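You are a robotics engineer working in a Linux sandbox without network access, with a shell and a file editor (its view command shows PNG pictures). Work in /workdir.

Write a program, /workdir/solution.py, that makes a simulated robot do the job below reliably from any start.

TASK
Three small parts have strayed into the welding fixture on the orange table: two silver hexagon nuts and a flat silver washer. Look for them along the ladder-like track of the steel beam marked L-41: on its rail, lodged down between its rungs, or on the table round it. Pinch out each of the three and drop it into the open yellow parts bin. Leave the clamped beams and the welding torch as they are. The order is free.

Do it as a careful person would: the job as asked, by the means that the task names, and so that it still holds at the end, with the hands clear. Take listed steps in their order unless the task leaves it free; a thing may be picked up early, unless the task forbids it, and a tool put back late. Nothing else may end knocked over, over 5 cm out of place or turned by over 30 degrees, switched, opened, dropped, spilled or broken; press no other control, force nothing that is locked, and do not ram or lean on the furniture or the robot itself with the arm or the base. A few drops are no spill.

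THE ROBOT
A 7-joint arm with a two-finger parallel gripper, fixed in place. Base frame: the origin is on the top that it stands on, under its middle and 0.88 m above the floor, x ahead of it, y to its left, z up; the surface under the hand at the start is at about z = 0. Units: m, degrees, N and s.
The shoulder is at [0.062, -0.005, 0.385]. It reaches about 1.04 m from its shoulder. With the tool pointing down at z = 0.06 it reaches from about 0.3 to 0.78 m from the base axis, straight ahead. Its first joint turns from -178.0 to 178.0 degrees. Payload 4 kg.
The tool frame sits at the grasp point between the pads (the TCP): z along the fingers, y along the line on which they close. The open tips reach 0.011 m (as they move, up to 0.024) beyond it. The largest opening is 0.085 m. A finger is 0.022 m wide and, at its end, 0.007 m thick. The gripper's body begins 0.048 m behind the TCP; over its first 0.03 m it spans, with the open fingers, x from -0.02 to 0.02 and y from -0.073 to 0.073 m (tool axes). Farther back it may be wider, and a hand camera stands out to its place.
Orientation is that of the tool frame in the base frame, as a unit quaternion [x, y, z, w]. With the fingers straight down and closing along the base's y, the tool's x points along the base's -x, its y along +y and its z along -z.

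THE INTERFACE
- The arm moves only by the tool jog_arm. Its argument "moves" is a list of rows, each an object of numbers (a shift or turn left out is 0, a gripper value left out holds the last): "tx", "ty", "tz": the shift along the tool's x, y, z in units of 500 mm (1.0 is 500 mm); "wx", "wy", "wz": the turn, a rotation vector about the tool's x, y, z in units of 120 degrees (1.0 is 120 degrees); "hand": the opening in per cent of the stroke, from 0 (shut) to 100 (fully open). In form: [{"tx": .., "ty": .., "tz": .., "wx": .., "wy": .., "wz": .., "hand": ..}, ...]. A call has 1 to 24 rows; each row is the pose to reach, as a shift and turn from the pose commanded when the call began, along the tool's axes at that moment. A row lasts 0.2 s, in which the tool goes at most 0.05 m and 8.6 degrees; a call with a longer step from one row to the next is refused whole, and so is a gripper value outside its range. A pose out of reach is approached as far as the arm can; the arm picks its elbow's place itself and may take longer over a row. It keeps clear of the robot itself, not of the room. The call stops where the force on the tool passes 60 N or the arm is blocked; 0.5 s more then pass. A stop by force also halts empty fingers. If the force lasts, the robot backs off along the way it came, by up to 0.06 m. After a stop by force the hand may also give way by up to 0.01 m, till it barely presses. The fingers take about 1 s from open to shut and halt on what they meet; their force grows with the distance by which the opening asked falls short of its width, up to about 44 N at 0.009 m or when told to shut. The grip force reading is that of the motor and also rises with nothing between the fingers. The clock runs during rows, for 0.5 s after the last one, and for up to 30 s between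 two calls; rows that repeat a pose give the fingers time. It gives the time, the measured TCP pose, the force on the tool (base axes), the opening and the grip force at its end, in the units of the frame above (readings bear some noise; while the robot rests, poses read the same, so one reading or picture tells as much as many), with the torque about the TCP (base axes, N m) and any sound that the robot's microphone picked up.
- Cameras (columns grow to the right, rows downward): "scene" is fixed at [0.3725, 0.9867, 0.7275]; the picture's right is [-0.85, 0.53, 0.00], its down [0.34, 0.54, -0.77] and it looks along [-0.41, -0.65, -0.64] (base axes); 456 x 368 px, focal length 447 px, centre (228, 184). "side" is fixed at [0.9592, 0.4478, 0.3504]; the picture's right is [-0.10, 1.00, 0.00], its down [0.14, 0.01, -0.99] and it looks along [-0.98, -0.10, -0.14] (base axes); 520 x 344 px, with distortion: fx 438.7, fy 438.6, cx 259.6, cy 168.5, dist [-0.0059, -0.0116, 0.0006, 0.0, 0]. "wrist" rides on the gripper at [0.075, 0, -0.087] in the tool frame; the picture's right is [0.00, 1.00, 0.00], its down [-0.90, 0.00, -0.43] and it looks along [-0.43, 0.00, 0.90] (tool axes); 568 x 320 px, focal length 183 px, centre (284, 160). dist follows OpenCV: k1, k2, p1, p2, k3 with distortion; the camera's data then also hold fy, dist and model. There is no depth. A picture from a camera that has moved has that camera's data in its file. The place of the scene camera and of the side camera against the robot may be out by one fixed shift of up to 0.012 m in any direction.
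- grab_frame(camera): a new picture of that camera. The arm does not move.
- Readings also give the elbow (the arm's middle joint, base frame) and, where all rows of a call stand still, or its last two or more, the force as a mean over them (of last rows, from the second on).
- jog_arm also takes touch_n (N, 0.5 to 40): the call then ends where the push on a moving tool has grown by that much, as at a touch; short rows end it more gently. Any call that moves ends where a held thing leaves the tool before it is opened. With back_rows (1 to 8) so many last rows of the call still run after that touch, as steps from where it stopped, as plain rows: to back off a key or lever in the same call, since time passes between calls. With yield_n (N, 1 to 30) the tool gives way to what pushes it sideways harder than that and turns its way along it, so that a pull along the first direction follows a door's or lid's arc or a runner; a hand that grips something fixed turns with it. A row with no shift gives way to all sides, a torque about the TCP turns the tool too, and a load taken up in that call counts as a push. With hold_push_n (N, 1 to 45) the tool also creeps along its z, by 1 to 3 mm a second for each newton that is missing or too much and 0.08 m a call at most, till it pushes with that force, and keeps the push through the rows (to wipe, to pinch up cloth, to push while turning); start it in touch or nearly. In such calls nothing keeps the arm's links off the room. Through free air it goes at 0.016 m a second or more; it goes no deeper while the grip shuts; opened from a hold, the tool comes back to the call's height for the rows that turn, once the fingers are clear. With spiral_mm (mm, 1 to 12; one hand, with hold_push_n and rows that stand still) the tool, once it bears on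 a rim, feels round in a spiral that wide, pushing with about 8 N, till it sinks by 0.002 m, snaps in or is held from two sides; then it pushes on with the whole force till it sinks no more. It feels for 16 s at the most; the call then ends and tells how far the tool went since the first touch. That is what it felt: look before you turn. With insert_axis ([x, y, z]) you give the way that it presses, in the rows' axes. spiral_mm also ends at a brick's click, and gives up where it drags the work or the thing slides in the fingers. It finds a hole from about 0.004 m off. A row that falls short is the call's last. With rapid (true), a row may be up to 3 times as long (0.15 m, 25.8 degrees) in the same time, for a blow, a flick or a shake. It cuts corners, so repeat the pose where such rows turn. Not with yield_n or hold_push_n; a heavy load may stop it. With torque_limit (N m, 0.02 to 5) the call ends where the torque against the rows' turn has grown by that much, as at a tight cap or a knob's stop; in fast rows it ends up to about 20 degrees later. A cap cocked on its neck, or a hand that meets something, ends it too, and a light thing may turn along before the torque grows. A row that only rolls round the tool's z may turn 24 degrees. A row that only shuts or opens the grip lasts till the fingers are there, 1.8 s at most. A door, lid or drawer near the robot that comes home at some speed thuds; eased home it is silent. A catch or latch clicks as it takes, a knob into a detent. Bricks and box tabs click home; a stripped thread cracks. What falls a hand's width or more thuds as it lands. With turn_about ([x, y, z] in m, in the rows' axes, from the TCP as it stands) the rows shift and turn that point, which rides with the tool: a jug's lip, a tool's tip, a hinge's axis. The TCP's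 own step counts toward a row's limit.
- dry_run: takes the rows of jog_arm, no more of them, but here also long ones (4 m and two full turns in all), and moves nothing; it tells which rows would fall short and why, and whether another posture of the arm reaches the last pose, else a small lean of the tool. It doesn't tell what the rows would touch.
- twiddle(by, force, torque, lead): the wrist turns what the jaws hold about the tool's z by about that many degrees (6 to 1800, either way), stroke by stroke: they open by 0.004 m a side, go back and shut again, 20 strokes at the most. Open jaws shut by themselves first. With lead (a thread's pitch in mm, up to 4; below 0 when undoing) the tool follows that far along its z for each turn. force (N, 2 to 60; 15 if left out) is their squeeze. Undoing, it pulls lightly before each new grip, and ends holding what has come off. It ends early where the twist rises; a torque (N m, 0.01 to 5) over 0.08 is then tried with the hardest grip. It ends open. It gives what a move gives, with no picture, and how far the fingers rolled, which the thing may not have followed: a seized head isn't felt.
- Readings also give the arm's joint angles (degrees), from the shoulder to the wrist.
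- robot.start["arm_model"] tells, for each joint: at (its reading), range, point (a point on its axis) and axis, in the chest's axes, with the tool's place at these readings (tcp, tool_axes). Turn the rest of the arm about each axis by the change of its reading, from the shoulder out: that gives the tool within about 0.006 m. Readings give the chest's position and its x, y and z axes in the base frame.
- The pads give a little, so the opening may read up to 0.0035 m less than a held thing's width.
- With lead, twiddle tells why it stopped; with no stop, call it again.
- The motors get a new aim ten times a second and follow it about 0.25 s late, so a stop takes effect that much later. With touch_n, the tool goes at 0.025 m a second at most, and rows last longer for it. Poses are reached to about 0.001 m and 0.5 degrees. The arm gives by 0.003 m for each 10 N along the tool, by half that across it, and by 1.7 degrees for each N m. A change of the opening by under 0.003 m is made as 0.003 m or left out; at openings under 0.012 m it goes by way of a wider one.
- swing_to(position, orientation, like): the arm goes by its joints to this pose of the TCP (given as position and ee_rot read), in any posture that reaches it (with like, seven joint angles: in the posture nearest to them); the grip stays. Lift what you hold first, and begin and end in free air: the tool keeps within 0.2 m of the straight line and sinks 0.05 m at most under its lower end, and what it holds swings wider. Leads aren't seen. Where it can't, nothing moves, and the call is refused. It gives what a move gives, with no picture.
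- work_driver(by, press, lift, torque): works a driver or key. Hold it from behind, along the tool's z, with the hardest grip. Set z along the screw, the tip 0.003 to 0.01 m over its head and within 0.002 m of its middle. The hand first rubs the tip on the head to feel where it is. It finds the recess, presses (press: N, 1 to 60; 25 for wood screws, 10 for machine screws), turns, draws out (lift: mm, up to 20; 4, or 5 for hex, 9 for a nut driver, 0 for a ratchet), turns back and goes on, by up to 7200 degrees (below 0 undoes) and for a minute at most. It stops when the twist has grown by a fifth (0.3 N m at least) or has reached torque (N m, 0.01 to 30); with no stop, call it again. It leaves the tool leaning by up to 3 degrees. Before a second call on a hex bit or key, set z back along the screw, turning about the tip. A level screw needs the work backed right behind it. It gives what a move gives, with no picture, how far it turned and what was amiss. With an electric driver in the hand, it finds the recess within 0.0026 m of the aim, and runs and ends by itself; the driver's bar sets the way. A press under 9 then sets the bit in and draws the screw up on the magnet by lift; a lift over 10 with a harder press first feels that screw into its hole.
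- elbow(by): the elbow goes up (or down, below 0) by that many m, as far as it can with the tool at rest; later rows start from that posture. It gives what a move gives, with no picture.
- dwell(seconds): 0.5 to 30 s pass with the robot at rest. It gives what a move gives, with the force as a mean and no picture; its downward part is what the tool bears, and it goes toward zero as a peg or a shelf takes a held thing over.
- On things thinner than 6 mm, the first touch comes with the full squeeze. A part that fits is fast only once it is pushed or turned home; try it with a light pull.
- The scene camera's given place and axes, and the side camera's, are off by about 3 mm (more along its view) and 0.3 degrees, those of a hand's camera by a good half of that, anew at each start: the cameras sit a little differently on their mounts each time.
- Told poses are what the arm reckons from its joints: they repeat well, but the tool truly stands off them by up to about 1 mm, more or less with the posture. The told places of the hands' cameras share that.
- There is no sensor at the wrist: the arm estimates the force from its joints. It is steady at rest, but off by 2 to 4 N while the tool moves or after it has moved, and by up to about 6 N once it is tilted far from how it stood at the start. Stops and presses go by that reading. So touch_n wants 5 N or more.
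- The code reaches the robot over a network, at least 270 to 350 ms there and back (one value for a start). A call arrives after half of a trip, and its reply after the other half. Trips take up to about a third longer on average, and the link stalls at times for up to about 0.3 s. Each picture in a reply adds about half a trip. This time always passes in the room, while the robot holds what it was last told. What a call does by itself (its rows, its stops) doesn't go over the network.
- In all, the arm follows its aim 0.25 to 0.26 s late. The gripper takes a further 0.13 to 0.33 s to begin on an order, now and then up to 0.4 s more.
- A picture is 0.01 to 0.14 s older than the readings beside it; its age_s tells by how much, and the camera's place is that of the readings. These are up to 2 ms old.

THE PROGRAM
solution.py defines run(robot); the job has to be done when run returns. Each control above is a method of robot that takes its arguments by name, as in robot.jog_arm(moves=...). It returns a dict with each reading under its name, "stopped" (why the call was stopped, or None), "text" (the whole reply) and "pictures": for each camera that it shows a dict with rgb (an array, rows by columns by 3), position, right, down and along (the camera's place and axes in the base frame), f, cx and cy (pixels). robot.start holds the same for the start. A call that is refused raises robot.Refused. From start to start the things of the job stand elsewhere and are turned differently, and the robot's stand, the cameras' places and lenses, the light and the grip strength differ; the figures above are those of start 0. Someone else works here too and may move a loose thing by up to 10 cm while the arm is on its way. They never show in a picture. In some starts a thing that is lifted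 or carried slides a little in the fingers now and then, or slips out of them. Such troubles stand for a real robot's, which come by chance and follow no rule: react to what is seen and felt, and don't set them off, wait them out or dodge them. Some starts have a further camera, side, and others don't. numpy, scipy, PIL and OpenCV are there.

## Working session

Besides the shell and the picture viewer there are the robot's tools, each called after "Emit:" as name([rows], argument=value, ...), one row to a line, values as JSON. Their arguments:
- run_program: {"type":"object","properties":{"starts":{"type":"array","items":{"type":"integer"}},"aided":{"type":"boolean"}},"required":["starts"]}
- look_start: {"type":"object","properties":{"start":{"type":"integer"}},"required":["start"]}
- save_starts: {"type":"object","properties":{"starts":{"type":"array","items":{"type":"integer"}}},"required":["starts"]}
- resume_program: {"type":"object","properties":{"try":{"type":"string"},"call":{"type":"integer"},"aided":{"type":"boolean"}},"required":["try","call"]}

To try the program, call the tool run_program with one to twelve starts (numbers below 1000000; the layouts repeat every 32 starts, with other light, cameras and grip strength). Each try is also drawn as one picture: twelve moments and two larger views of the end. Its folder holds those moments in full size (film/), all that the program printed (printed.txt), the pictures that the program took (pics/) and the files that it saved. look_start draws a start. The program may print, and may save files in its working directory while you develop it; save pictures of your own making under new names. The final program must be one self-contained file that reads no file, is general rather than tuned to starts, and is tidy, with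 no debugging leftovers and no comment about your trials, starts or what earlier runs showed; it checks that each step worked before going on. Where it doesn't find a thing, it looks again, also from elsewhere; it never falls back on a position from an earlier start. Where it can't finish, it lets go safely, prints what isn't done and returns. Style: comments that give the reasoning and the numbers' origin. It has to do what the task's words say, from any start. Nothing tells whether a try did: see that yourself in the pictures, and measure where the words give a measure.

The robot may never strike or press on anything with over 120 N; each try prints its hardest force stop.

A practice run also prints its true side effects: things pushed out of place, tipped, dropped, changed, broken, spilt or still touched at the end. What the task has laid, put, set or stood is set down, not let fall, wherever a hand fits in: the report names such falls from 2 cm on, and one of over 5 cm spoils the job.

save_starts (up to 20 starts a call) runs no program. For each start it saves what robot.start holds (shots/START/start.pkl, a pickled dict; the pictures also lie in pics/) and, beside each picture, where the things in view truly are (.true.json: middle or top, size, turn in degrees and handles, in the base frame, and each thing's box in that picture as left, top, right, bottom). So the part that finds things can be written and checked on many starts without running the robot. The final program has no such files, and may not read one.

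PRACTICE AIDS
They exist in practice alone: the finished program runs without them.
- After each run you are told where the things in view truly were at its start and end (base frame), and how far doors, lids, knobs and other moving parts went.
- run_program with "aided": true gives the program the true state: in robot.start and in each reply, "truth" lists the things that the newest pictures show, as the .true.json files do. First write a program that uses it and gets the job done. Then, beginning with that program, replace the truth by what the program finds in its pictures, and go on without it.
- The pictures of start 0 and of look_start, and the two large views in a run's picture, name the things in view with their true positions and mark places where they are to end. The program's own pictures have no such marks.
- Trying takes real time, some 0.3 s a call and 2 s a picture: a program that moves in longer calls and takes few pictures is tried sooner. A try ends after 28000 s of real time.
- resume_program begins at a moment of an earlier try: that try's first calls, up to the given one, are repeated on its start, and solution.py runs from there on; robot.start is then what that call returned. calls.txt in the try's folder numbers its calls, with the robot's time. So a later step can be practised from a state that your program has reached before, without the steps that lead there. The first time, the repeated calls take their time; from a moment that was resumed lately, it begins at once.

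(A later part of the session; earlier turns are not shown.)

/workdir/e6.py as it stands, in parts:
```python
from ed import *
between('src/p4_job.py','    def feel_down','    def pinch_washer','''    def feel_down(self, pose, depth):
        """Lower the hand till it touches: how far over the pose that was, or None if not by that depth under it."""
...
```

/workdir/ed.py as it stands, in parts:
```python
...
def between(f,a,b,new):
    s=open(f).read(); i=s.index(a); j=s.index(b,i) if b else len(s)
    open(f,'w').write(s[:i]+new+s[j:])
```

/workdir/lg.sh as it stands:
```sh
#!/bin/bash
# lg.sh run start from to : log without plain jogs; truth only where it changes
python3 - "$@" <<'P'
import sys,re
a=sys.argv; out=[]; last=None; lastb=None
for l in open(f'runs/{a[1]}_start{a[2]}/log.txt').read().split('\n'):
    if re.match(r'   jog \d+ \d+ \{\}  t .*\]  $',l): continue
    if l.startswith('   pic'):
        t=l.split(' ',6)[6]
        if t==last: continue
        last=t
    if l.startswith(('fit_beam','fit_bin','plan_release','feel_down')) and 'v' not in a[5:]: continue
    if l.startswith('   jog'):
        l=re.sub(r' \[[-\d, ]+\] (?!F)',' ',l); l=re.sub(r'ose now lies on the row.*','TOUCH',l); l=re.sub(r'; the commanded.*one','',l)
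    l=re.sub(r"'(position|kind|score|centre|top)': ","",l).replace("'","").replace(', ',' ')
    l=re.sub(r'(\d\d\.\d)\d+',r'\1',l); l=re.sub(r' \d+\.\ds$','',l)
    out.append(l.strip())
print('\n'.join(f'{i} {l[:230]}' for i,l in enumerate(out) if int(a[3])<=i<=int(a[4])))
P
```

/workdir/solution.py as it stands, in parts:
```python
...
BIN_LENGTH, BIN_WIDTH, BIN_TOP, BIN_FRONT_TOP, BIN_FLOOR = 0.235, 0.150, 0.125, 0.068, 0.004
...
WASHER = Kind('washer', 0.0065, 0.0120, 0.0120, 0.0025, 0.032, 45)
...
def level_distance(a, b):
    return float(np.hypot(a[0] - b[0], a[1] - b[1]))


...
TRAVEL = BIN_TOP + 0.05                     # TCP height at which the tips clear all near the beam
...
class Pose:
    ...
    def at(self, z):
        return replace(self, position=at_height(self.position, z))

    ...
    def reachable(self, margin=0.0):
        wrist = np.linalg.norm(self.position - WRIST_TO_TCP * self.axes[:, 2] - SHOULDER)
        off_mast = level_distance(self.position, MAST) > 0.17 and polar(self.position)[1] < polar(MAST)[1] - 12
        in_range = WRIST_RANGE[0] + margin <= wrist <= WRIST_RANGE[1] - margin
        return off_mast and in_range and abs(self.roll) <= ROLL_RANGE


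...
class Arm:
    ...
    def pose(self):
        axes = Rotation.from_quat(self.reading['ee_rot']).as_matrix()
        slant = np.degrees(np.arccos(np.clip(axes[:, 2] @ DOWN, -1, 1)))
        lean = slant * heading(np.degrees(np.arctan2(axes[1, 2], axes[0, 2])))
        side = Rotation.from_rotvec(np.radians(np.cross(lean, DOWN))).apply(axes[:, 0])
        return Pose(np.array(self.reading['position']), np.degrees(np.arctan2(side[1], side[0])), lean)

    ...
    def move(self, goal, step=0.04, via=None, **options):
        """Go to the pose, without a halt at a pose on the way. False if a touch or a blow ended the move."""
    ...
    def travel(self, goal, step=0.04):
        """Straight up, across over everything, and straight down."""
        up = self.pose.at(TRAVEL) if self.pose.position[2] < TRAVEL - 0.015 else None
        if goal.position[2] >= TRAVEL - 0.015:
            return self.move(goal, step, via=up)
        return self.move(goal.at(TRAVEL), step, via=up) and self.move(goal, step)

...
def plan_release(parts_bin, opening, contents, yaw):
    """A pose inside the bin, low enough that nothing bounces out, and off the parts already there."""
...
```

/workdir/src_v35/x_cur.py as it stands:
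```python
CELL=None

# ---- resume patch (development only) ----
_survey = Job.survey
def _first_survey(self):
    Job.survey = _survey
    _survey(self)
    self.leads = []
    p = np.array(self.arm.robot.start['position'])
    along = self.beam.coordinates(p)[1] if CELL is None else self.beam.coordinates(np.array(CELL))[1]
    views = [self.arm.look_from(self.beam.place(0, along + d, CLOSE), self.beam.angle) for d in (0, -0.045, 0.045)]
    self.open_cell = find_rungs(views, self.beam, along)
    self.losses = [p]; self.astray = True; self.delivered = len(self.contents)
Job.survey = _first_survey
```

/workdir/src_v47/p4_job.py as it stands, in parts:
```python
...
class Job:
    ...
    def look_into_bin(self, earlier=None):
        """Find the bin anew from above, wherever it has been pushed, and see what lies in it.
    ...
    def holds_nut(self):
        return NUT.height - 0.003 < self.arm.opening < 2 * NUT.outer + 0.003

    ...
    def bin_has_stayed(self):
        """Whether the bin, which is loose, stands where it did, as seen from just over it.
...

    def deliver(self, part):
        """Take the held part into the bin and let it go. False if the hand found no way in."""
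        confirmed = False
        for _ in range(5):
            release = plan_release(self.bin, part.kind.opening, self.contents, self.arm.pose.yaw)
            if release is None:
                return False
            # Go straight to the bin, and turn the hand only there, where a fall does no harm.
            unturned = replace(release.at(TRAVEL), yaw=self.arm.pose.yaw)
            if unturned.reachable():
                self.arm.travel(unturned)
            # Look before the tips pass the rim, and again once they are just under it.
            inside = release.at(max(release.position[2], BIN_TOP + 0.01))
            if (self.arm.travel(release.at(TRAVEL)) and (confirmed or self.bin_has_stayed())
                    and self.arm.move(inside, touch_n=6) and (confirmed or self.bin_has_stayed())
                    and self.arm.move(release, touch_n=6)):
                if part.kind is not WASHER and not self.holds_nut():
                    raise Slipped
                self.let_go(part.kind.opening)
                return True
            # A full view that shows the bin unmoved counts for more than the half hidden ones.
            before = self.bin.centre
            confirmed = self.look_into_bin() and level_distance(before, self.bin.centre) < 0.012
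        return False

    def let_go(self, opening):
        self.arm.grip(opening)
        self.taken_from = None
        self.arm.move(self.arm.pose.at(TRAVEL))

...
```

```bash
cd /workdir && cat > /tmp/e.py <<'E'
from ed import *
between('src/p4_job.py','    def deliver(self, part):','    def let_go(','''    def enter_bin(self, release, misleading):
        """Lower the hand to the release pose: None once it is there, else the stage at which it gave up."""
        # Look before the tips pass the rim, and again once they are just under it.
        for stage, goal in enumerate((release.at(max(release.position[2], BIN_TOP + 0.01)), release)):
            if not ((stage in misleading or self.bin_has_stayed()) and self.arm.move(goal, touch_n=6)):
                return stage
        return None

    def deliver(self, part):
        """Take the held part into the bin and let it go. False if the hand found no way in."""
        misleading = set()      # stages at which the bin seemed to have moved when it had not
        for _ in range(7):
            release = plan_release(self.bin, part.kind.opening, self.contents, self.arm.pose.yaw)
            if release is None:
                return False
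            # Go straight to the bin, and turn the hand only there, where a fall does no harm.
            unturned = replace(release.at(TRAVEL), yaw=self.arm.pose.yaw)
            if unturned.reachable():
                self.arm.travel(unturned)
            stage = self.enter_bin(release, misleading) if self.arm.travel(release.at(TRAVEL)) else 0
            if stage is None:
                if part.kind is not WASHER and not self.holds_nut():
                    raise Slipped
                self.let_go(part.kind.opening)
                return True
            # A full view that shows the bin unmoved counts for more than the half hidden one.
            before = self.bin.centre
            unmoved = self.look_into_bin() and level_distance(before, self.bin.centre) < 0.012
            misleading = misleading | {stage} if unmoved else set()
        return False

''')
E
PYTHONPATH=. python3 /tmp/e.py && ./build.sh final && awk 'length>120 {print FILENAME": "FNR}' solution.py; cp -r src src_v48
```

```text
(no output)
```

Emit:
run_program(starts=[100,101,102,103,104,105,106,107,108,109,110,111])

```text
start 100: the program ran to its end; ended at 205 s after 102 calls; force stops 0; side effects: none; picture: runs/048_start100/film.png
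truly, at the start (base frame, m): nut middle [0.235, 0.4, 0.004], turned -90.0 degrees; parts bin middle [0.052, 0.641, 0.063], turned 169.0 degrees; nut middle [0.202, 0.565, 0.074], turned -90.0 degrees; washer middle [0.192, 0.265, 0.071], turned -90.0 degrees; steel beam workpiece middle [0.222, 0.415, 0.045], turned -90.0 degrees; side pusher pad middle [0.307, 0.625, 0.05], slid to 0.001 (shut -0.022, open 0.003); side pusher pad middle [0.307, 0.165, 0.05], slid to 0.001 (shut -0.022, open 0.003); steel beam workpiece middle [0.572, 0.415, 0.045], turned -90.0 degrees
truly, at the end (base frame, m): nut middle [0.037, 0.681, 0.012], turned -12.0 degrees; parts bin middle [0.052, 0.641, 0.063], turned 169.0 degrees; nut middle [0.082, 0.706, 0.008], turned 1.0 degrees; washer middle [0.052, 0.642, 0.005], turned -100.0 degrees; steel beam workpiece middle [0.222, 0.415, 0.045], turned -90.0 degrees; side pusher pad middle [0.307, 0.625, 0.05], slid to 0.001 (shut -0.022, open 0.003); side pusher pad middle [0.307, 0.165, 0.05], slid to 0.001 (shut -0.022, open 0.003); steel beam workpiece middle [0.572, 0.415, 0.045], turned -90.0 degrees
truly, parts that move: side pusher pad slides from -22 (shut) to 3 (open) mm: 1 at the start, 1 to 1 on the way, 1 at the end; toggle clamp arm turns from -3 (shut) to 78 (open) degrees: -0.1 at the start, -0.1 to -0.1 on the way, -0.1 at the end; clamp piston rod slides from -4 (shut) to 50 (open) mm: -0.1 at the start, -0.1 to -0.1 on the way, -0.1 at the end; side pusher valve lever turns from -50 (shut) to 50 (open) degrees: 50 at the start, 50 to 50 on the way, 50 at the end
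Done: both nuts and the washer lie in the bin.

start 101: the program ran to its end; ended at 855 s after 361 calls; force stops 0; side effects: none; picture: runs/048_start101/film.png
truly, at the start (base frame, m): nut middle [0.235, 0.4, 0.004], turned -90.0 degrees; parts bin middle [0.01, 0.732, 0.063], turned 45.0 degrees; nut middle [0.202, 0.565, 0.074], turned -90.0 degrees; washer middle [0.192, 0.265, 0.071], turned -90.0 degrees; steel beam workpiece middle [0.222, 0.415, 0.045], turned -90.0 degrees
truly, at the end (base frame, m): nut middle [0.073, 0.702, 0.012], turned 5.0 degrees; parts bin middle [0.01, 0.732, 0.063], turned 45.0 degrees; nut middle [0.003, 0.751, 0.008], turned -24.0 degrees; washer middle [0.023, 0.717, 0.005], turned -46.0 degrees; steel beam workpiece middle [0.222, 0.415, 0.045], turned -90.0 degrees; side pusher pad middle [0.307, 0.625, 0.05], slid to 0.001 (shut -0.022, open 0.003); side pusher pad middle [0.307, 0.165, 0.05], slid to 0.001 (shut -0.022, open 0.003); steel beam workpiece middle [0.572, 0.415, 0.045], turned -90.0 degrees
truly, parts that move: side pusher pad slides from -22 (shut) to 3 (open) mm: 1 at the start, 1 to 1 on the way, 1 at the end; clamp piston rod slides from -4 (shut) to 50 (open) mm: -0.1 at the start, -0.1 to -0.1 on the way, -0.1 at the end; toggle clamp arm turns from -3 (shut) to 78 (open) degrees: -0.1 at the start, -0.1 to -0.1 on the way, -0.1 at the end; welding torch trigger slides from 0 (shut) to 4 (open) mm: -0 at the start, -0 to -0 on the way, -0 at the end; side pusher valve lever turns from -50 (shut) to 50 (open) degrees: 50 at the start, 50 to 50 on the way, 50 at the end
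The nut slipped out of the fingers.
Reaching under a rung for the nut.
Reaching under a rung for the nut.
Reaching under a rung for the nut.
Reaching under a rung for the nut.
Reaching under a rung for the nut.
Reaching under a rung for the nut.
Reaching under a rung for the nut.
Drawing the nut into the open.
Drawing the nut into the open.
Done: both nuts and the washer lie in the bin.

start 102: the program ran to its end; ended at 841 s after 565 calls; force stops 0; side effects: none; picture: runs/048_start102/film.png
truly, at the start (base frame, m): nut middle [0.235, 0.4, 0.004], turned -90.0 degrees; parts bin middle [0.004, 0.781, 0.063], turned -175.0 degrees; nut middle [0.202, 0.565, 0.074], turned -90.0 degrees; washer middle [0.192, 0.265, 0.071], turned -90.0 degrees; steel beam workpiece middle [0.221, 0.415, 0.045], turned -90.0 degrees
truly, at the end (base frame, m): nut middle [0.027, 0.349, 0.008], turned 170.0 degrees; parts bin middle [0.004, 0.781, 0.063], turned -175.0 degrees; nut middle [-0.005, 0.828, 0.008], turned 111.0 degrees; washer middle [0.192, 0.265, 0.071], turned -90.0 degrees; clamp piston rod middle [0.04, 0.995, 0.088], slid to -0.0001 (shut -0.004, open 0.05); toggle clamp arm middle [0.131, 0.995, 0.133], turned to -0.1 degrees (shut -3.0, open 78.0); side pusher pad middle [0.307, 0.625, 0.05], slid to 0.001 (shut -0.022, open 0.003); steel beam workpiece middle [0.221, 0.415, 0.045], turned -90.0 degrees
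truly, parts that move: side pusher pad slides from -22 (shut) to 3 (open) mm: 1 at the start, 1 to 1 on the way, 1 at the end; clamp piston rod slides from -4 (shut) to 50 (open) mm: -0.1 at the start, -0.1 to -0.1 on the way, -0.1 at the end; toggle clamp arm turns from -3 (shut) to 78 (open) degrees: -0.1 at the start, -0.1 to -0.1 on the way, -0.1 at the end; welding torch trigger slides from 0 (shut) to 4 (open) mm: -0 at the start, -0 to -0 on the way, -0 at the end; side pusher valve lever turns from -50 (shut) to 50 (open) degrees: 50 at the start, 50 to 50 on the way, 50 at the end
The hand didn't get over the washer.
The hand didn't get over the washer.
The hand didn't get over the washer.
The hand has no room at the washer.
Drawing the washer into the open.
The jaws found no nut.
The jaws found no nut.
The jaws found no nut.
The jaws found no nut.
Drawing the nut into the open.
The jaws found no washer.
The nut slipped out of the fingers.
The jaws found no nut.
The jaws found no nut.
The jaws found no nut.
The jaws found no nut.
The jaws found no nut.
The jaws found no nut.
The jaws found no nut.
The jaws found no washer.
The jaws found no nut.
Drawing the nut into the open.
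The jaws found no nut.
The jaws found no nut.
The jaws found no nut.
The jaws found no nut.
The jaws found no nut.
Drawing the nut into the open.
The jaws found no nut.
The jaws found no nut.
Not done: only 1 of the three parts are known to be in the bin.

start 103: the program ran to its end; ended at 256 s after 132 calls; force stops 0; side effects: none; picture: runs/048_start103/film.png
truly, at the start (base frame, m): nut middle [0.235, 0.4, 0.004], turned -90.0 degrees; parts bin middle [-0.006, 0.746, 0.063], turned -171.0 degrees; nut middle [0.202, 0.565, 0.074], turned -90.0 degrees; washer middle [0.192, 0.265, 0.071], turned -90.0 degrees; steel beam workpiece middle [0.222, 0.415, 0.045], turned -90.0 degrees
truly, at the end (base frame, m): nut middle [-0.031, 0.77, 0.008], turned -31.0 degrees; parts bin middle [-0.006, 0.746, 0.063], turned -171.0 degrees; nut middle [-0.016, 0.808, 0.012], turned -160.0 degrees; washer middle [-0.008, 0.769, 0.005], turned -81.0 degrees; side pusher pad middle [0.307, 0.165, 0.05], slid to 0.001 (shut -0.022, open 0.003); steel beam workpiece middle [0.222, 0.415, 0.045], turned -90.0 degrees; welding torch trigger middle [0.38, 0.025, 0.017], slid to -0.0 (shut 0.0, open 0.004); welding torch middle [0.369, -0.013, 0.016], turned -50.0 degrees; welding torch nozzle middle [0.334, -0.153, 0.016], turned -50.0 degrees; side pusher pad middle [0.307, 0.625, 0.05], slid to 0.001 (shut -0.022, open 0.003)
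truly, parts that move: side pusher pad slides from -22 (shut) to 3 (open) mm: 1 at the start, 1 to 1 on the way, 1 at the end; clamp piston rod slides from -4 (shut) to 50 (open) mm: -0.1 at the start, -0.1 to -0.1 on the way, -0.1 at the end; toggle clamp arm turns from -3 (shut) to 78 (open) degrees: -0.1 at the start, -0.1 to -0.1 on the way, -0.1 at the end; welding torch trigger slides from 0 (shut) to 4 (open) mm: -0 at the start, -0 to -0 on the way, -0 at the end; side pusher valve lever turns from -50 (shut) to 50 (open) degrees: 50 at the start, 50 to 50 on the way, 50 at the end; toggle clamp arm turns from -3 (shut) to 78 (open) degrees: -0.1 at the start, -0.1 to -0.1 on the way, -0.1 at the end; toggle clamp arm turns from -3 (shut) to 78 (open) degrees: -0.1 at the start, -0.1 to -0.1 on the way, -0.1 at the end
All three parts were put into the bin, where only 2 can be told apart.

start 104: the program ran to its end; ended at 166 s after 90 calls; force stops 0; side effects: none; picture: runs/048_start104/film.png
truly, at the start (base frame, m): nut middle [0.235, 0.4, 0.004], turned -90.0 degrees; parts bin middle [0.013, 0.706, 0.063], turned -140.0 degrees; nut middle [0.202, 0.565, 0.074], turned -90.0 degrees; washer middle [0.192, 0.265, 0.071], turned -90.0 degrees; side pusher pad middle [0.307, 0.165, 0.05], slid to 0.001 (shut -0.022, open 0.003); steel beam workpiece middle [0.221, 0.415, 0.045], turned -90.0 degrees; steel beam workpiece middle [0.571, 0.415, 0.045], turned -90.0 degrees
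truly, at the end (base frame, m): nut middle [0.038, 0.738, 0.008], turned 34.0 degrees; parts bin middle [0.013, 0.706, 0.063], turned -140.0 degrees; nut middle [-0.005, 0.737, 0.008], turned -50.0 degrees; washer middle [0.012, 0.703, 0.005], turned -49.0 degrees; steel beam workpiece middle [0.221, 0.415, 0.045], turned -90.0 degrees; side pusher pad middle [0.307, 0.625, 0.05], slid to 0.001 (shut -0.022, open 0.003); side pusher pad middle [0.307, 0.165, 0.05], slid to 0.001 (shut -0.022, open 0.003); steel beam workpiece middle [0.571, 0.415, 0.045], turned -90.0 degrees
truly, parts that move: side pusher pad slides from -22 (shut) to 3 (open) mm: 1 at the start, 1 to 1 on the way, 1 at the end; clamp piston rod slides from -4 (shut) to 50 (open) mm: -0.1 at the start, -0.1 to -0.1 on the way, -0.1 at the end; toggle clamp arm turns from -3 (shut) to 78 (open) degrees: -0.1 at the start, -0.1 to -0.1 on the way, -0.1 at the end; side pusher valve lever turns from -50 (shut) to 50 (open) degrees: 50 at the start, 50 to 50 on the way, 50 at the end
Done: both nuts and the washer lie in the bin.

start 105: the program ran to its end; ended at 202 s after 111 calls; force stops 0; side effects: none; picture: runs/048_start105/film.png
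truly, at the start (base frame, m): nut middle [0.235, 0.4, 0.004], turned -90.0 degrees; parts bin middle [0.006, 0.544, 0.063], turned 72.0 degrees; nut middle [0.202, 0.565, 0.074], turned -90.0 degrees; washer middle [0.192, 0.265, 0.071], turned -90.0 degrees; steel beam workpiece middle [0.222, 0.415, 0.045], turned -90.0 degrees; side pusher pad middle [0.307, 0.625, 0.05], slid to 0.001 (shut -0.022, open 0.003)
truly, at the end (base frame, m): nut middle [-0.028, 0.617, 0.008], turned -118.0 degrees; parts bin middle [0.006, 0.544, 0.063], turned 72.0 degrees; nut middle [0.044, 0.53, 0.008], turned -18.0 degrees; washer middle [0.007, 0.548, 0.005], turned -18.0 degrees; steel beam workpiece middle [0.222, 0.415, 0.045], turned -90.0 degrees; side pusher pad middle [0.307, 0.625, 0.05], slid to 0.001 (shut -0.022, open 0.003); side pusher pad middle [0.307, 0.165, 0.05], slid to 0.001 (shut -0.022, open 0.003)
truly, parts that move: side pusher pad slides from -22 (shut) to 3 (open) mm: 1 at the start, 1 to 1 on the way, 1 at the end; toggle clamp arm turns from -3 (shut) to 78 (open) degrees: -0.1 at the start, -0.1 to -0.1 on the way, -0.1 at the end; clamp piston rod slides from -4 (shut) to 50 (open) mm: -0.1 at the start, -0.1 to -0.1 on the way, -0.1 at the end; side pusher valve lever turns from -50 (shut) to 50 (open) degrees: 50 at the start, 50 to 50 on the way, 50 at the end
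The jaws found no nut.
Done: both nuts and the washer lie in the bin.

start 106: the program ran to its end; ended at 221 s after 125 calls; force stops 0; side effects: none; picture: runs/048_start106/film.png
truly, at the start (base frame, m): nut middle [0.35, -0.235, 0.004], turned -180.0 degrees; parts bin middle [0.609, 0.037, 0.063], turned -83.0 degrees; nut middle [0.515, -0.202, 0.074], turned -180.0 degrees; washer middle [0.215, -0.192, 0.071], turned -180.0 degrees; side pusher pad middle [0.115, -0.307, 0.05], slid to 0.001 (shut -0.022, open 0.003); steel beam workpiece middle [0.365, -0.571, 0.045], turned -180.0 degrees; steel beam workpiece middle [0.365, -0.221, 0.045], turned -180.0 degrees
truly, at the end (base frame, m): nut middle [0.575, 0.029, 0.012], turned 103.0 degrees; parts bin middle [0.609, 0.037, 0.063], turned -83.0 degrees; nut middle [0.587, 0.031, 0.008], turned 98.0 degrees; washer middle [0.611, 0.036, 0.005], turned -174.0 degrees; steel beam workpiece middle [0.365, -0.221, 0.045], turned -180.0 degrees; side pusher pad middle [0.115, -0.307, 0.05], slid to 0.001 (shut -0.022, open 0.003); steel beam workpiece middle [0.365, -0.571, 0.045], turned -180.0 degrees; side pusher pad middle [0.575, -0.307, 0.05], slid to 0.001 (shut -0.022, open 0.003); welding torch trigger middle [-0.025, -0.38, 0.017], slid to -0.0 (shut 0.0, open 0.004); welding torch middle [-0.063, -0.369, 0.016], turned -140.0 degrees
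truly, parts that move: side pusher pad slides from -22 (shut) to 3 (open) mm: 1 at the start, 1 to 1 on the way, 1 at the end; clamp piston rod slides from -4 (shut) to 50 (open) mm: -0.1 at the start, -0.1 to -0.1 on the way, -0.1 at the end; toggle clamp arm turns from -3 (shut) to 78 (open) degrees: -0.1 at the start, -0.1 to -0.1 on the way, -0.1 at the end; toggle clamp arm turns from -3 (shut) to 78 (open) degrees: -0.1 at the start, -0.1 to -0.1 on the way, -0.1 at the end; toggle clamp arm turns from -3 (shut) to 78 (open) degrees: -0.1 at the start, -0.1 to -0.1 on the way, -0.1 at the end; welding torch trigger slides from 0 (shut) to 4 (open) mm: -0 at the start, -0 to -0 on the way, -0 at the end; side pusher valve lever turns from -50 (shut) to 50 (open) degrees: 50 at the start, 50 to 50 on the way, 50 at the end
All three parts were put into the bin, where only 2 can be told apart.

start 107: the program ran to its end; ended at 205 s after 125 calls; force stops 0; side effects: none; picture: runs/048_start107/film.png
truly, at the start (base frame, m): nut middle [0.235, 0.4, 0.004], turned -90.0 degrees; parts bin middle [0.022, 0.607, 0.063], turned 13.0 degrees; nut middle [0.202, 0.565, 0.074], turned -90.0 degrees; washer middle [0.192, 0.265, 0.071], turned -90.0 degrees; steel beam workpiece middle [0.222, 0.415, 0.045], turned -90.0 degrees; side pusher pad middle [0.307, 0.625, 0.05], slid to 0.001 (shut -0.022, open 0.003); side pusher pad middle [0.307, 0.165, 0.05], slid to 0.001 (shut -0.022, open 0.003)
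truly, at the end (base frame, m): nut middle [0.023, 0.649, 0.008], turned 83.0 degrees; parts bin middle [0.022, 0.607, 0.063], turned 13.0 degrees; nut middle [0.028, 0.57, 0.008], turned -78.0 degrees; washer middle [0.02, 0.61, 0.005], turned -79.0 degrees; steel beam workpiece middle [0.222, 0.415, 0.045], turned -90.0 degrees; side pusher pad middle [0.307, 0.625, 0.05], slid to 0.001 (shut -0.022, open 0.003); steel beam workpiece middle [0.572, 0.415, 0.045], turned -90.0 degrees
truly, parts that move: side pusher pad slides from -22 (shut) to 3 (open) mm: 1 at the start, 1 to 1 on the way, 1 at the end; toggle clamp arm turns from -3 (shut) to 78 (open) degrees: -0.1 at the start, -0.1 to -0.1 on the way, -0.1 at the end; clamp piston rod slides from -4 (shut) to 50 (open) mm: -0.1 at the start, -0.1 to -0.1 on the way, -0.1 at the end
The jaws found no washer.
Done: both nuts and the washer lie in the bin.

start 108: the program ran to its end; ended at 197 s after 92 calls; force stops 0; side effects: none; picture: runs/048_start108/film.png
truly, at the start (base frame, m): nut middle [0.235, 0.4, 0.004], turned -90.0 degrees; parts bin middle [0.001, 0.765, 0.063], turned 138.0 degrees; nut middle [0.202, 0.565, 0.074], turned -90.0 degrees; washer middle [0.192, 0.265, 0.071], turned -90.0 degrees; steel beam workpiece middle [0.222, 0.415, 0.045], turned -90.0 degrees; side pusher pad middle [0.307, 0.165, 0.05], slid to 0.001 (shut -0.022, open 0.003); steel beam workpiece middle [0.572, 0.415, 0.045], turned -90.0 degrees; side pusher pad middle [0.307, 0.625, 0.05], slid to 0.001 (shut -0.022, open 0.003)
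truly, at the end (base frame, m): nut middle [0.01, 0.79, 0.012], turned -44.0 degrees; parts bin middle [0.001, 0.765, 0.063], turned 138.0 degrees; nut middle [-0.024, 0.807, 0.012], turned 175.0 degrees; washer middle [0.017, 0.755, 0.005], turned -131.0 degrees; steel beam workpiece middle [0.222, 0.415, 0.045], turned -90.0 degrees; side pusher pad middle [0.307, 0.625, 0.05], slid to 0.001 (shut -0.022, open 0.003); side pusher pad middle [0.307, 0.165, 0.05], slid to 0.001 (shut -0.022, open 0.003)
truly, parts that move: side pusher pad slides from -22 (shut) to 3 (open) mm: 1 at the start, 1 to 1 on the way, 1 at the end; toggle clamp arm turns from -3 (shut) to 78 (open) degrees: -0.1 at the start, -0.1 to -0.1 on the way, -0.1 at the end; clamp piston rod slides from -4 (shut) to 50 (open) mm: -0.1 at the start, -0.1 to -0.1 on the way, -0.1 at the end; side pusher valve lever turns from -50 (shut) to 50 (open) degrees: 50 at the start, 50 to 50 on the way, 50 at the end
Done: both nuts and the washer lie in the bin.

start 109: the program ran to its end; ended at 171 s after 92 calls; force stops 0; side effects: none; picture: runs/048_start109/film.png
truly, at the start (base frame, m): nut middle [0.235, 0.4, 0.004], turned -90.0 degrees; parts bin middle [0.006, 0.625, 0.063], turned 32.0 degrees; nut middle [0.202, 0.565, 0.074], turned -90.0 degrees; washer middle [0.192, 0.265, 0.071], turned -90.0 degrees; steel beam workpiece middle [0.222, 0.415, 0.045], turned -90.0 degrees; side pusher pad middle [0.307, 0.165, 0.05], slid to 0.001 (shut -0.022, open 0.003); steel beam workpiece middle [0.572, 0.415, 0.045], turned -90.0 degrees; side pusher pad middle [0.307, 0.625, 0.05], slid to 0.001 (shut -0.022, open 0.003)
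truly, at the end (base frame, m): nut middle [-0.05, 0.656, 0.012], turned -167.0 degrees; parts bin middle [0.006, 0.625, 0.063], turned 32.0 degrees; nut middle [0.028, 0.593, 0.008], turned -57.0 degrees; washer middle [0.007, 0.626, 0.005], turned -57.0 degrees; steel beam workpiece middle [0.222, 0.415, 0.045], turned -90.0 degrees; side pusher pad middle [0.307, 0.625, 0.05], slid to 0.001 (shut -0.022, open 0.003)
truly, parts that move: side pusher pad slides from -22 (shut) to 3 (open) mm: 1 at the start, 1 to 1 on the way, 1 at the end; clamp piston rod slides from -4 (shut) to 50 (open) mm: -0.1 at the start, -0.1 to -0.1 on the way, -0.1 at the end; toggle clamp arm turns from -3 (shut) to 78 (open) degrees: -0.1 at the start, -0.1 to -0.1 on the way, -0.1 at the end; welding torch trigger slides from 0 (shut) to 4 (open) mm: -0 at the start, -0 to -0 on the way, -0 at the end; side pusher valve lever turns from -50 (shut) to 50 (open) degrees: 50 at the start, 50 to 50 on the way, 50 at the end
Done: both nuts and the washer lie in the bin.

start 110: the program ran to its end; ended at 188 s after 96 calls; force stops 0; side effects: none; picture: runs/048_start110/film.png
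truly, at the start (base frame, m): nut middle [0.235, 0.4, 0.004], turned -90.0 degrees; parts bin middle [0.007, 0.54, 0.063], turned -176.0 degrees; nut middle [0.202, 0.565, 0.074], turned -90.0 degrees; washer middle [0.192, 0.265, 0.071], turned -90.0 degrees; steel beam workpiece middle [0.222, 0.415, 0.045], turned -90.0 degrees
truly, at the end (base frame, m): nut middle [0.018, 0.602, 0.008], turned -79.0 degrees; parts bin middle [0.007, 0.54, 0.063], turned -176.0 degrees; nut middle [-0.003, 0.586, 0.012], turned -174.0 degrees; washer middle [0.006, 0.54, 0.005], turned -86.0 degrees; steel beam workpiece middle [0.222, 0.415, 0.045], turned -90.0 degrees; side pusher pad middle [0.307, 0.625, 0.05], slid to 0.001 (shut -0.022, open 0.003); side pusher pad middle [0.307, 0.165, 0.05], slid to 0.001 (shut -0.022, open 0.003)
truly, parts that move: side pusher pad slides from -22 (shut) to 3 (open) mm: 1 at the start, 1 to 1 on the way, 1 at the end; toggle clamp arm turns from -3 (shut) to 78 (open) degrees: -0.1 at the start, -0.1 to -0.1 on the way, -0.1 at the end; clamp piston rod slides from -4 (shut) to 50 (open) mm: -0.1 at the start, -0.1 to -0.1 on the way, -0.1 at the end; welding torch trigger slides from 0 (shut) to 4 (open) mm: -0 at the start, -0 to -0 on the way, -0 at the end; side pusher valve lever turns from -50 (shut) to 50 (open) degrees: 50 at the start, 50 to 50 on the way, 50 at the end
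Done: both nuts and the washer lie in the bin.

start 111: the program ran to its end; ended at 249 s after 136 calls; force stops 0; side effects: none; picture: runs/048_start111/film.png
truly, at the start (base frame, m): nut middle [0.235, 0.4, 0.004], turned -90.0 degrees; parts bin middle [0.031, 0.637, 0.063], turned 173.0 degrees; nut middle [0.202, 0.565, 0.074], turned -90.0 degrees; washer middle [0.192, 0.265, 0.071], turned -90.0 degrees; steel beam workpiece middle [0.222, 0.415, 0.045], turned -90.0 degrees
truly, at the end (base frame, m): nut middle [0.045, 0.718, 0.008], turned -71.0 degrees; parts bin middle [0.031, 0.637, 0.063], turned 173.0 degrees; nut middle [0.039, 0.678, 0.008], turned -98.0 degrees; washer middle [0.033, 0.637, 0.005], turned -97.0 degrees; side pusher pad middle [0.307, 0.625, 0.05], slid to 0.001 (shut -0.022, open 0.003); steel beam workpiece middle [0.222, 0.415, 0.045], turned -90.0 degrees; toggle clamp arm middle [0.131, 0.995, 0.133], turned to -0.1 degrees (shut -3.0, open 78.0); clamp piston rod middle [0.04, 0.995, 0.088], slid to -0.0001 (shut -0.004, open 0.05)
truly, parts that move: side pusher pad slides from -22 (shut) to 3 (open) mm: 1 at the start, 1 to 1 on the way, 1 at the end; welding torch trigger slides from 0 (shut) to 4 (open) mm: -0 at the start, -0 to -0 on the way, -0 at the end; toggle clamp arm turns from -3 (shut) to 78 (open) degrees: -0.1 at the start, -0.1 to -0.1 on the way, -0.1 at the end; clamp piston rod slides from -4 (shut) to 50 (open) mm: -0.1 at the start, -0.1 to -0.1 on the way, -0.1 at the end; toggle clamp arm turns from -3 (shut) to 78 (open) degrees: -0.1 at the start, -0.1 to -0.1 on the way, -0.1 at the end; toggle clamp arm turns from -3 (shut) to 78 (open) degrees: -0.1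 at the start, -0.1 to -0.1 on the way, -0.1 at the end
Done: both nuts and the washer lie in the bin.
```

```bash
cd /workdir && cp solution.py my/solution_v48.py && (echo "GOES = 7" > src/x_cur.py); ./build.sh dev src/x_cur.py
```

```text
(no output)
```

Emit:
run_program(starts=[102], aided=true)

```text
start 102: the program ran to its end; ended at 181 s after 100 calls; force stops 0; side effects: none; picture: runs/049_start102/film.png
truly, at the start (base frame, m): nut middle [0.235, 0.4, 0.004], turned -90.0 degrees; parts bin middle [0.004, 0.781, 0.063], turned -175.0 degrees; nut middle [0.202, 0.565, 0.074], turned -90.0 degrees; washer middle [0.192, 0.265, 0.071], turned -90.0 degrees; steel beam workpiece middle [0.221, 0.415, 0.045], turned -90.0 degrees
truly, at the end (base frame, m): nut middle [-0.005, 0.845, 0.008], turned 105.0 degrees; parts bin middle [0.004, 0.781, 0.063], turned -175.0 degrees; nut middle [0.03, 0.767, 0.012], turned 39.0 degrees; washer middle [0.005, 0.804, 0.005], turned -84.0 degrees; clamp piston rod middle [0.04, 0.995, 0.088], slid to -0.0001 (shut -0.004, open 0.05); toggle clamp arm middle [0.131, 0.995, 0.133], turned to -0.1 degrees (shut -3.0, open 78.0); side pusher pad middle [0.307, 0.625, 0.05], slid to 0.001 (shut -0.022, open 0.003); steel beam workpiece middle [0.221, 0.415, 0.045], turned -90.0 degrees
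truly, parts that move: side pusher pad slides from -22 (shut) to 3 (open) mm: 1 at the start, 1 to 1 on the way, 1 at the end; clamp piston rod slides from -4 (shut) to 50 (open) mm: -0.1 at the start, -0.1 to -0.1 on the way, -0.1 at the end; toggle clamp arm turns from -3 (shut) to 78 (open) degrees: -0.1 at the start, -0.1 to -0.1 on the way, -0.1 at the end; welding torch trigger slides from 0 (shut) to 4 (open) mm: -0 at the start, -0 to -0 on the way, -0 at the end
Done: both nuts and the washer lie in the bin.
```

```bash
cd /workdir && ./lg.sh 049 102 0 60
```

```text
0 jog 1 20 {}  t 1.8 [-0.0737 0.481 0.3765] F [0.8 -0.4 -0.2] 0.0853 0.0 he robots body)
1 pic 2 #0 [(nut [0.235 0.4 0.004] 0) (par [0.004 0.781 0.063] 0) (nut [0.202 0.565 0.074] 0) (was [0.192 0.265 0.071] 0)]
2 parts_in_bin []
3 sightings [{nut [0.2042 0.5645 0.078] 108.0}]
4 sightings [{nut [0.2374 0.3991 0.008] 114.1} {nut [0.2026 0.5647 0.078] 107.2}]
5 sightings [{nut [0.2378 0.3984 0.008] 137.5} {washer [0.1946 0.2652 0.0725] 101.5} {nut [0.2042 0.564 0.078] 84.9}]
6 sightings [{nut [0.2379 0.3988 0.008] 156.8} {washer [0.1947 0.2644 0.0725] 111.0} {nut [0.2031 0.5644 0.078] 90.2}]
7 sightings [{nut [0.238 0.3996 0.008] 148.5} {washer [0.1948 0.264 0.0725] 120.8}]
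8 measure [{washer [0.1931 0.2664 0.0762] 116.3} [-0.0019 -0.0003] [. . . .]]
9 plan_grasp {[0.1931 0.2664 0.0935] yaw: 0.0 lean: [0.0 0.0 0.0]}
10 jog 24 1 {} 32.0 t 40.9 [0.2643 0.2359 0.1825] F [0.2 0.9 0.3] 0.0325 0.1
11 jog 26 1 {touch_n: 8}  t 47.0 [0.1928 0.2672 0.1618] F [-0.3 0.5 -0.8] 0.0325 0.1
12 jog 28 2 {touch_n: 8}  t 50.7 [0.1931 0.2641 0.0999] F [0.4 0.3 -0.5] 0.0325 0.0
13 jog 29 12 {touch_n: 5}  t 53.6 [0.1934 0.2652 0.0935] F [-0.5 0.4 0.0] 0.0325 0.2 TOUCH
14 jog 30 1 {} 23.3 t 55.0 [0.1934 0.2652 0.094] F [-0.1 -0.9 1.7] 0.0239 2.1
15 dwell 31 0.0239 1.6
16 dwell 32 0.0239 2.1
17 pick True
18 pic 35 #12 [(nut [0.235 0.4 0.004] 0) (par [0.004 0.781 0.063] 0) (nut [0.202 0.565 0.074] 0) (was [0.004 0.803 0.153] 16)]
19 jog 36 2 {touch_n: 6}  t 67.0 [0.006 0.7964 0.1336] F [0.3 -0.3 0.2] 0.0239 2.0
20 pic 37 #13 [(nut [0.235 0.4 0.004] 0) (par [0.004 0.781 0.063] 0) (nut [0.202 0.565 0.074] 0) (was [0.004 0.802 0.112] 16)]
21 jog 38 2 {touch_n: 6}  t 71.0 [0.007 0.7969 0.0694] F [0.2 0.7 -0.3] 0.0239 1.8
22 jog 39 1 {} 32.0 t 72.5 [0.0066 0.7969 0.0698] F [0.1 0.7 -0.3] 0.0317 0.0
23 deliver True
24 pic 42 #14 [(nut [0.235 0.4 0.004] 0) (par [0.004 0.781 0.063] 0) (nut [0.202 0.565 0.074] 0) (was [0.005 0.804 0.005] 0)]
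25 parts_in_bin [[0.0069 0.8039 0.008]]
26 sightings [{nut [0.2026 0.5653 0.078] 112.6}]
27 measure [{nut [0.2017 0.5649 0.0738] 115.6} [-0.0 0.0] [. . .]]
28 plan_grasp {[0.2017 0.5649 0.0898] yaw: 0.0 lean: [0.0 0.0 0.0]}
29 jog 49 1 {} 27.0 t 86.5 [0.1277 0.6106 0.1833] F [0.8 -0.2 -0.5] 0.0268 0.1
30 jog 51 1 {touch_n: 8}  t 89.2 [0.2017 0.5643 0.1633] F [1.5 0.3 -0.3] 0.0268 0.1
31 jog 53 2 {touch_n: 8}  t 93.2 [0.2015 0.5649 0.096] F [0.2 0.5 -0.3] 0.0268 0.0
32 jog 54 12 {touch_n: 5}  t 95.4 [0.2018 0.5656 0.094] F [0.5 0.5 -0.1] 0.0268 0.0 TOUCH
33 jog 55 1 {} 0.0 t 97.0 [0.2018 0.5659 0.0944] F [0.3 1.6 0.3] 0.0187 38.0
34 pick True
35 pic 58 #19 [(nut [0.235 0.4 0.004] 0) (par [0.004 0.781 0.063] 0) (nut [-0.002 0.839 0.156] 24) (was [0.005 0.804 0.005] 0)]
36 jog 59 2 {touch_n: 6}  t 106.2 [-0.0008 0.8308 0.1348] F [0.0 -0.3 -0.4] 0.0187 37.6
37 pic 60 #20 [(nut [0.235 0.4 0.004] 0) (par [0.004 0.781 0.063] 0) (nut [-0.001 0.838 0.116] 24) (was [0.005 0.804 0.005] 0)]
38 pic 62 #21 [(nut [0.235 0.4 0.004] 0) (par [0.004 0.781 0.063] 0) (nut [-0.005 0.729 0.254] 8) (was [0.005 0.804 0.005] 0)]
39 parts_in_bin [[0.0065 0.8036 0.008]]
40 pic 65 #22 [(nut [0.235 0.4 0.004] 0) (par [0.004 0.781 0.063] 0) (nut [-0.001 0.839 0.156] 24) (was [0.005 0.804 0.005] 0)]
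41 jog 66 2 {touch_n: 6}  t 119.6 [-0.0008 0.8304 0.1349] F [1.0 -0.6 0.0] 0.0187 37.9
42 jog 67 2 {touch_n: 6}  t 122.6 [-0.0002 0.8309 0.0822] F [-0.1 0.3 -0.5] 0.0187 37.9
43 jog 68 1 {} 27.0 t 123.8 [-0.0002 0.8311 0.0827] F [0.0 0.3 -0.3] 0.0276 0.2
44 deliver True
45 pic 71 #23 [(nut [0.235 0.4 0.004] 0) (par [0.004 0.781 0.063] 0) (nut [0.03 0.767 0.012] 90) (was [0.005 0.804 0.005] 0)]
46 parts_in_bin [[0.0068 0.8038 0.008] [0.0315 0.7666 0.008]]
47 sightings [{nut [0.236 0.3999 0.008] 163.0}]
48 measure [{nut [0.2356 0.3993 0.004] 165.4} [0.0 -0.0] [. . .]]
49 find_rungs [[0.2417 0.3013 0.0] [0.2417 0.4693 0.0]]
50 plan_grasp {[0.2386 0.3973 0.0217] yaw: 0.0 lean: [-0.0 5.0 0.0]}
51 jog 78 1 {} 27.0 t 137.7 [0.1611 0.4452 0.1825] F [-0.3 0.8 -0.2] 0.0276 0.0
52 jog 80 2 {touch_n: 8}  t 142.0 [0.2389 0.3971 0.1258] F [-0.3 0.1 -0.8] 0.0276 0.1
53 jog 82 3 {touch_n: 8}  t 147.1 [0.2385 0.3976 0.0272] F [0.4 0.1 -0.2] 0.0276 0.0
54 jog 83 11 {touch_n: 5}  t 149.1 [0.2384 0.3977 0.0253] F [0.5 0.4 -0.1] 0.0276 0.0 TOUCH
55 jog 84 1 {} 0.0 t 150.5 [0.2384 0.3977 0.0256] F [0.6 0.3 0.2] 0.0187 37.6
56 pick True
57 pic 87 #28 [(nut [-0.004 0.839 0.155] 19) (par [0.004 0.781 0.063] 0) (nut [0.03 0.767 0.012] 90) (was [0.005 0.804 0.005] 0)]
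58 jog 88 2 {touch_n: 6}  t 159.5 [-0.0002 0.8303 0.1338] F [0.6 -1.1 -1.7] 0.0187 37.9
59 pic 89 #29 [(nut [-0.004 0.838 0.114] 19) (par [0.004 0.781 0.063] 0) (nut [0.03 0.767 0.012] 90) (was [0.005 0.804 0.005] 0)]
60 pic 91 #30 [(nut [-0.008 0.727 0.253] 7) (par [0.004 0.781 0.063] 0) (nut [0.03 0.767 0.012] 90) (was [0.005 0.804 0.005] 0)]
```

```bash
cd /workdir && grep "   jog" runs/049_start102/log.txt | head -22 | cut -c1-200; python3 - <<'E'
import pickle
r=pickle.load(open('/workdir/runs/049_start102/rec.pkl','rb'))
print(r[0][1]['text'][:900])
for n,l,o in r[:12]:
    p=o['pictures']['wrist']; print(n,l['position'],o.get('position'),p['position'],p.get('age_s'))
E
```

```text
   jog 1 20 {}  t 1.8 [-0.0737, 0.481, 0.3765] F [0.8, -0.4, -0.2] 0.0853 0.0 [99, 28, -10, 76, 5, 77, 37] he robot's body); the commanded pose is now the measured one 
   jog 3 21 {}  t 10.1 [0.2205, 0.5781, 0.4111] F [0.2, 1.1, 0.1] 0.0853 0.0 [83, 44, 26, 43, -18, 96, -82]  
   jog 4 1 {}  t 11.1 [0.2374, 0.5774, 0.4131] F [0.4, -0.5, 0.7] 0.0853 0.1 [82, 44, 27, 41, -19, 98, -89]  
   jog 6 13 {}  t 15.6 [-0.0046, 0.7355, 0.2723] F [1.2, -0.2, -0.8] 0.0853 0.0 [98, 62, 13, 30, -11, 79, -26]  
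   jog 8 10 {}  t 20.2 [0.1659, 0.6705, 0.242] F [0.9, 0.2, -0.8] 0.0853 0.1 [86, 61, 20, 37, -18, 84, -74]  
   jog 10 4 {}  t 22.4 [0.1663, 0.5192, 0.2437] F [-1.2, 0.7, 0.4] 0.0853 0.2 [92, 39, 22, 84, -16, 60, -65]  
   jog 12 4 {}  t 24.4 [0.1648, 0.3696, 0.2435] F [0.8, -0.2, -1.2] 0.0853 0.1 [94, 23, 27, 113, -14, 46, -60]  
   jog 14 4 {}  t 25.9 [0.1648, 0.3703, 0.243] F [0.6, -0.5, -1.5] 0.0853 0.2 [94, 24, 27, 113, -14, 47, -60]  
   jog 16 4 {}  t 29.6 [0.1611, 0.3613, 0.2385] F [-0.6, 0.3, 0.0] 0.0853 0.2 [96, 23, 29, 115, -16, 46, -58]  
   jog 18 4 {}  t 31.4 [0.1612, 0.3614, 0.2385] F [-0.4, 0.3, -0.2] 0.0853 0.0 [96, 23, 29, 115, -16, 46, -58]  
   jog 20 3 {}  t 32.9 [0.1612, 0.3614, 0.2385] F [-0.5, 0.3, 0.0] 0.0853 0.1 [96, 23, 29, 115, -16, 46, -58]  
   jog 22 20 {}  t 38.2 [0.2642, 0.2355, 0.1824] F [0.4, 0.9, 0.3] 0.0853 0.1 [44, 24, -6, 129, 5, 28, 104]  
   jog 24 1 {} 32.0 t 40.9 [0.2643, 0.2359, 0.1825] F [0.2, 0.9, 0.3] 0.0325 0.1 [44, 24, -6, 129, 5, 28, 104]  
   jog 25 20 {}  t 45.7 [0.1933, 0.2658, 0.1755] F [1.4, -0.5, -1.4] 0.0325 0.0 [92, 27, 39, 133, -34, 30, -26]  
   jog 26 1 {'touch_n': 8}  t 47.0 [0.1928, 0.2672, 0.1618] F [-0.3, 0.5, -0.8] 0.0325 0.1 [90, 29, 36, 133, -37, 28, -24]  
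   jog 28 2 {'touch_n': 8}  t 50.7 [0.1931, 0.2641, 0.0999] F [0.4, 0.3, -0.5] 0.0325 0.0 [75, 38, 16, 136, -52, 13, -10]  
   jog 29 12 {'touch_n': 5}  t 53.6 [0.1934, 0.2652, 0.0935] F [-0.5, 0.4, 0.0] 0.0325 0.2 [74, 39, 14, 136, -54, 11, -9] ose now lies on the row's line, as far along as the tool got 
   jog 30 1 {} 23.3 t 55.0 [0.1934, 0.2652, 0.094] F [-0.1, -0.9, 1.7] 0.0239 2.1 [74, 38, 14, 136, -53, 11, -10]  
   jog 33 20 {}  t 62.8 [0.0031, 0.7958, 0.1727] F [1.2, 0.2, -1.1] 0.0239 1.8 [101, 74, 39, 25, -39, 70, -85]  
   jog 34 1 {}  t 63.8 [0.0056, 0.797, 0.1762] F [-0.1, -0.1, -0.9] 0.0239 1.8 [101, 73, 38, 26, -39, 69, -78]  
   jog 36 2 {'touch_n': 6}  t 67.0 [0.006, 0.7964, 0.1336] F [0.3, -0.3, 0.2] 0.0239 2.0 [101, 76, 37, 28, -39, 66, -78]  
   jog 38 2 {'touch_n': 6}  t 71.0 [0.007, 0.7969, 0.0694] F [0.2, 0.7, -0.3] 0.0239 1.8 [101, 81, 36, 28, -39, 61, -78]  
time: 1.8
position: [-0.0737, 0.481, 0.3765]
ee_rot: [0.292, 0.957, 0.0, -0.001]
force: [0.8, -0.4, -0.2]
moment: [0.07, 0.07, -0.06]
grip_width: 0.0853
grasp_force: 0.0
joint angles: [99.2, 27.9, -10.2, 75.8, 4.8, 76.7, 36.8]
elbow: [0.0341, 0.194, 0.757]
joints allow a turn about the tool's z of: [0.0, -180.0]
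chest position: [0.0001, -0.0001, 0.3849]
chest axes: [[1.0, 0.0, 0.0], [0.0, 1.0, 0.0], [0.0, 0.0, 1.0]]
stops so far: 1
stopped in row 6: the arm was blocked (arm near the robot's body); the commanded pose is now the measured one
look_from/overviews [-0.0737, 0.481, 0.3765] None [-0.1354  0.5227  0.464 ] 0.023
look_from/overviews [0.2374, 0.5774, 0.4131] None [0.3062 0.5464 0.5006] 0.024
look_from/look_into_bin [-0.0046, 0.7355, 0.2723] None [0.0269 0.7879 0.37  ] 0.033
look_from/<genexpr> [0.1659, 0.6705, 0.242] None [0.2426 0.6701 0.3283] 0.045
look_from/<genexpr> [0.1663, 0.5192, 0.2437] None [0.241  0.5191 0.3306] 0.044
look_from/<genexpr> [0.1648, 0.3696, 0.2435] None [0.2402 0.3696 0.3309] 0.047
look_from/<genexpr> [0.1648, 0.3703, 0.243] None [0.2403 0.37   0.3309] 0.03
look_from/home_in [0.1611, 0.3613, 0.2385] None [0.2368 0.3612 0.3264] 0.019
look_from/inspect [0.1612, 0.3614, 0.2385] None [0.2368 0.3613 0.3263] 0.042
look_from/inspect [0.1612, 0.3614, 0.2385] None [0.2368 0.3613 0.3263] 0.045
look_from/inspect [0.2642, 0.2355, 0.1824] None [0.1952 0.2637 0.2701] 0.04
pick/g [0.1928, 0.2672, 0.1618] None [0.2686 0.2673 0.249 ] 0.044
```

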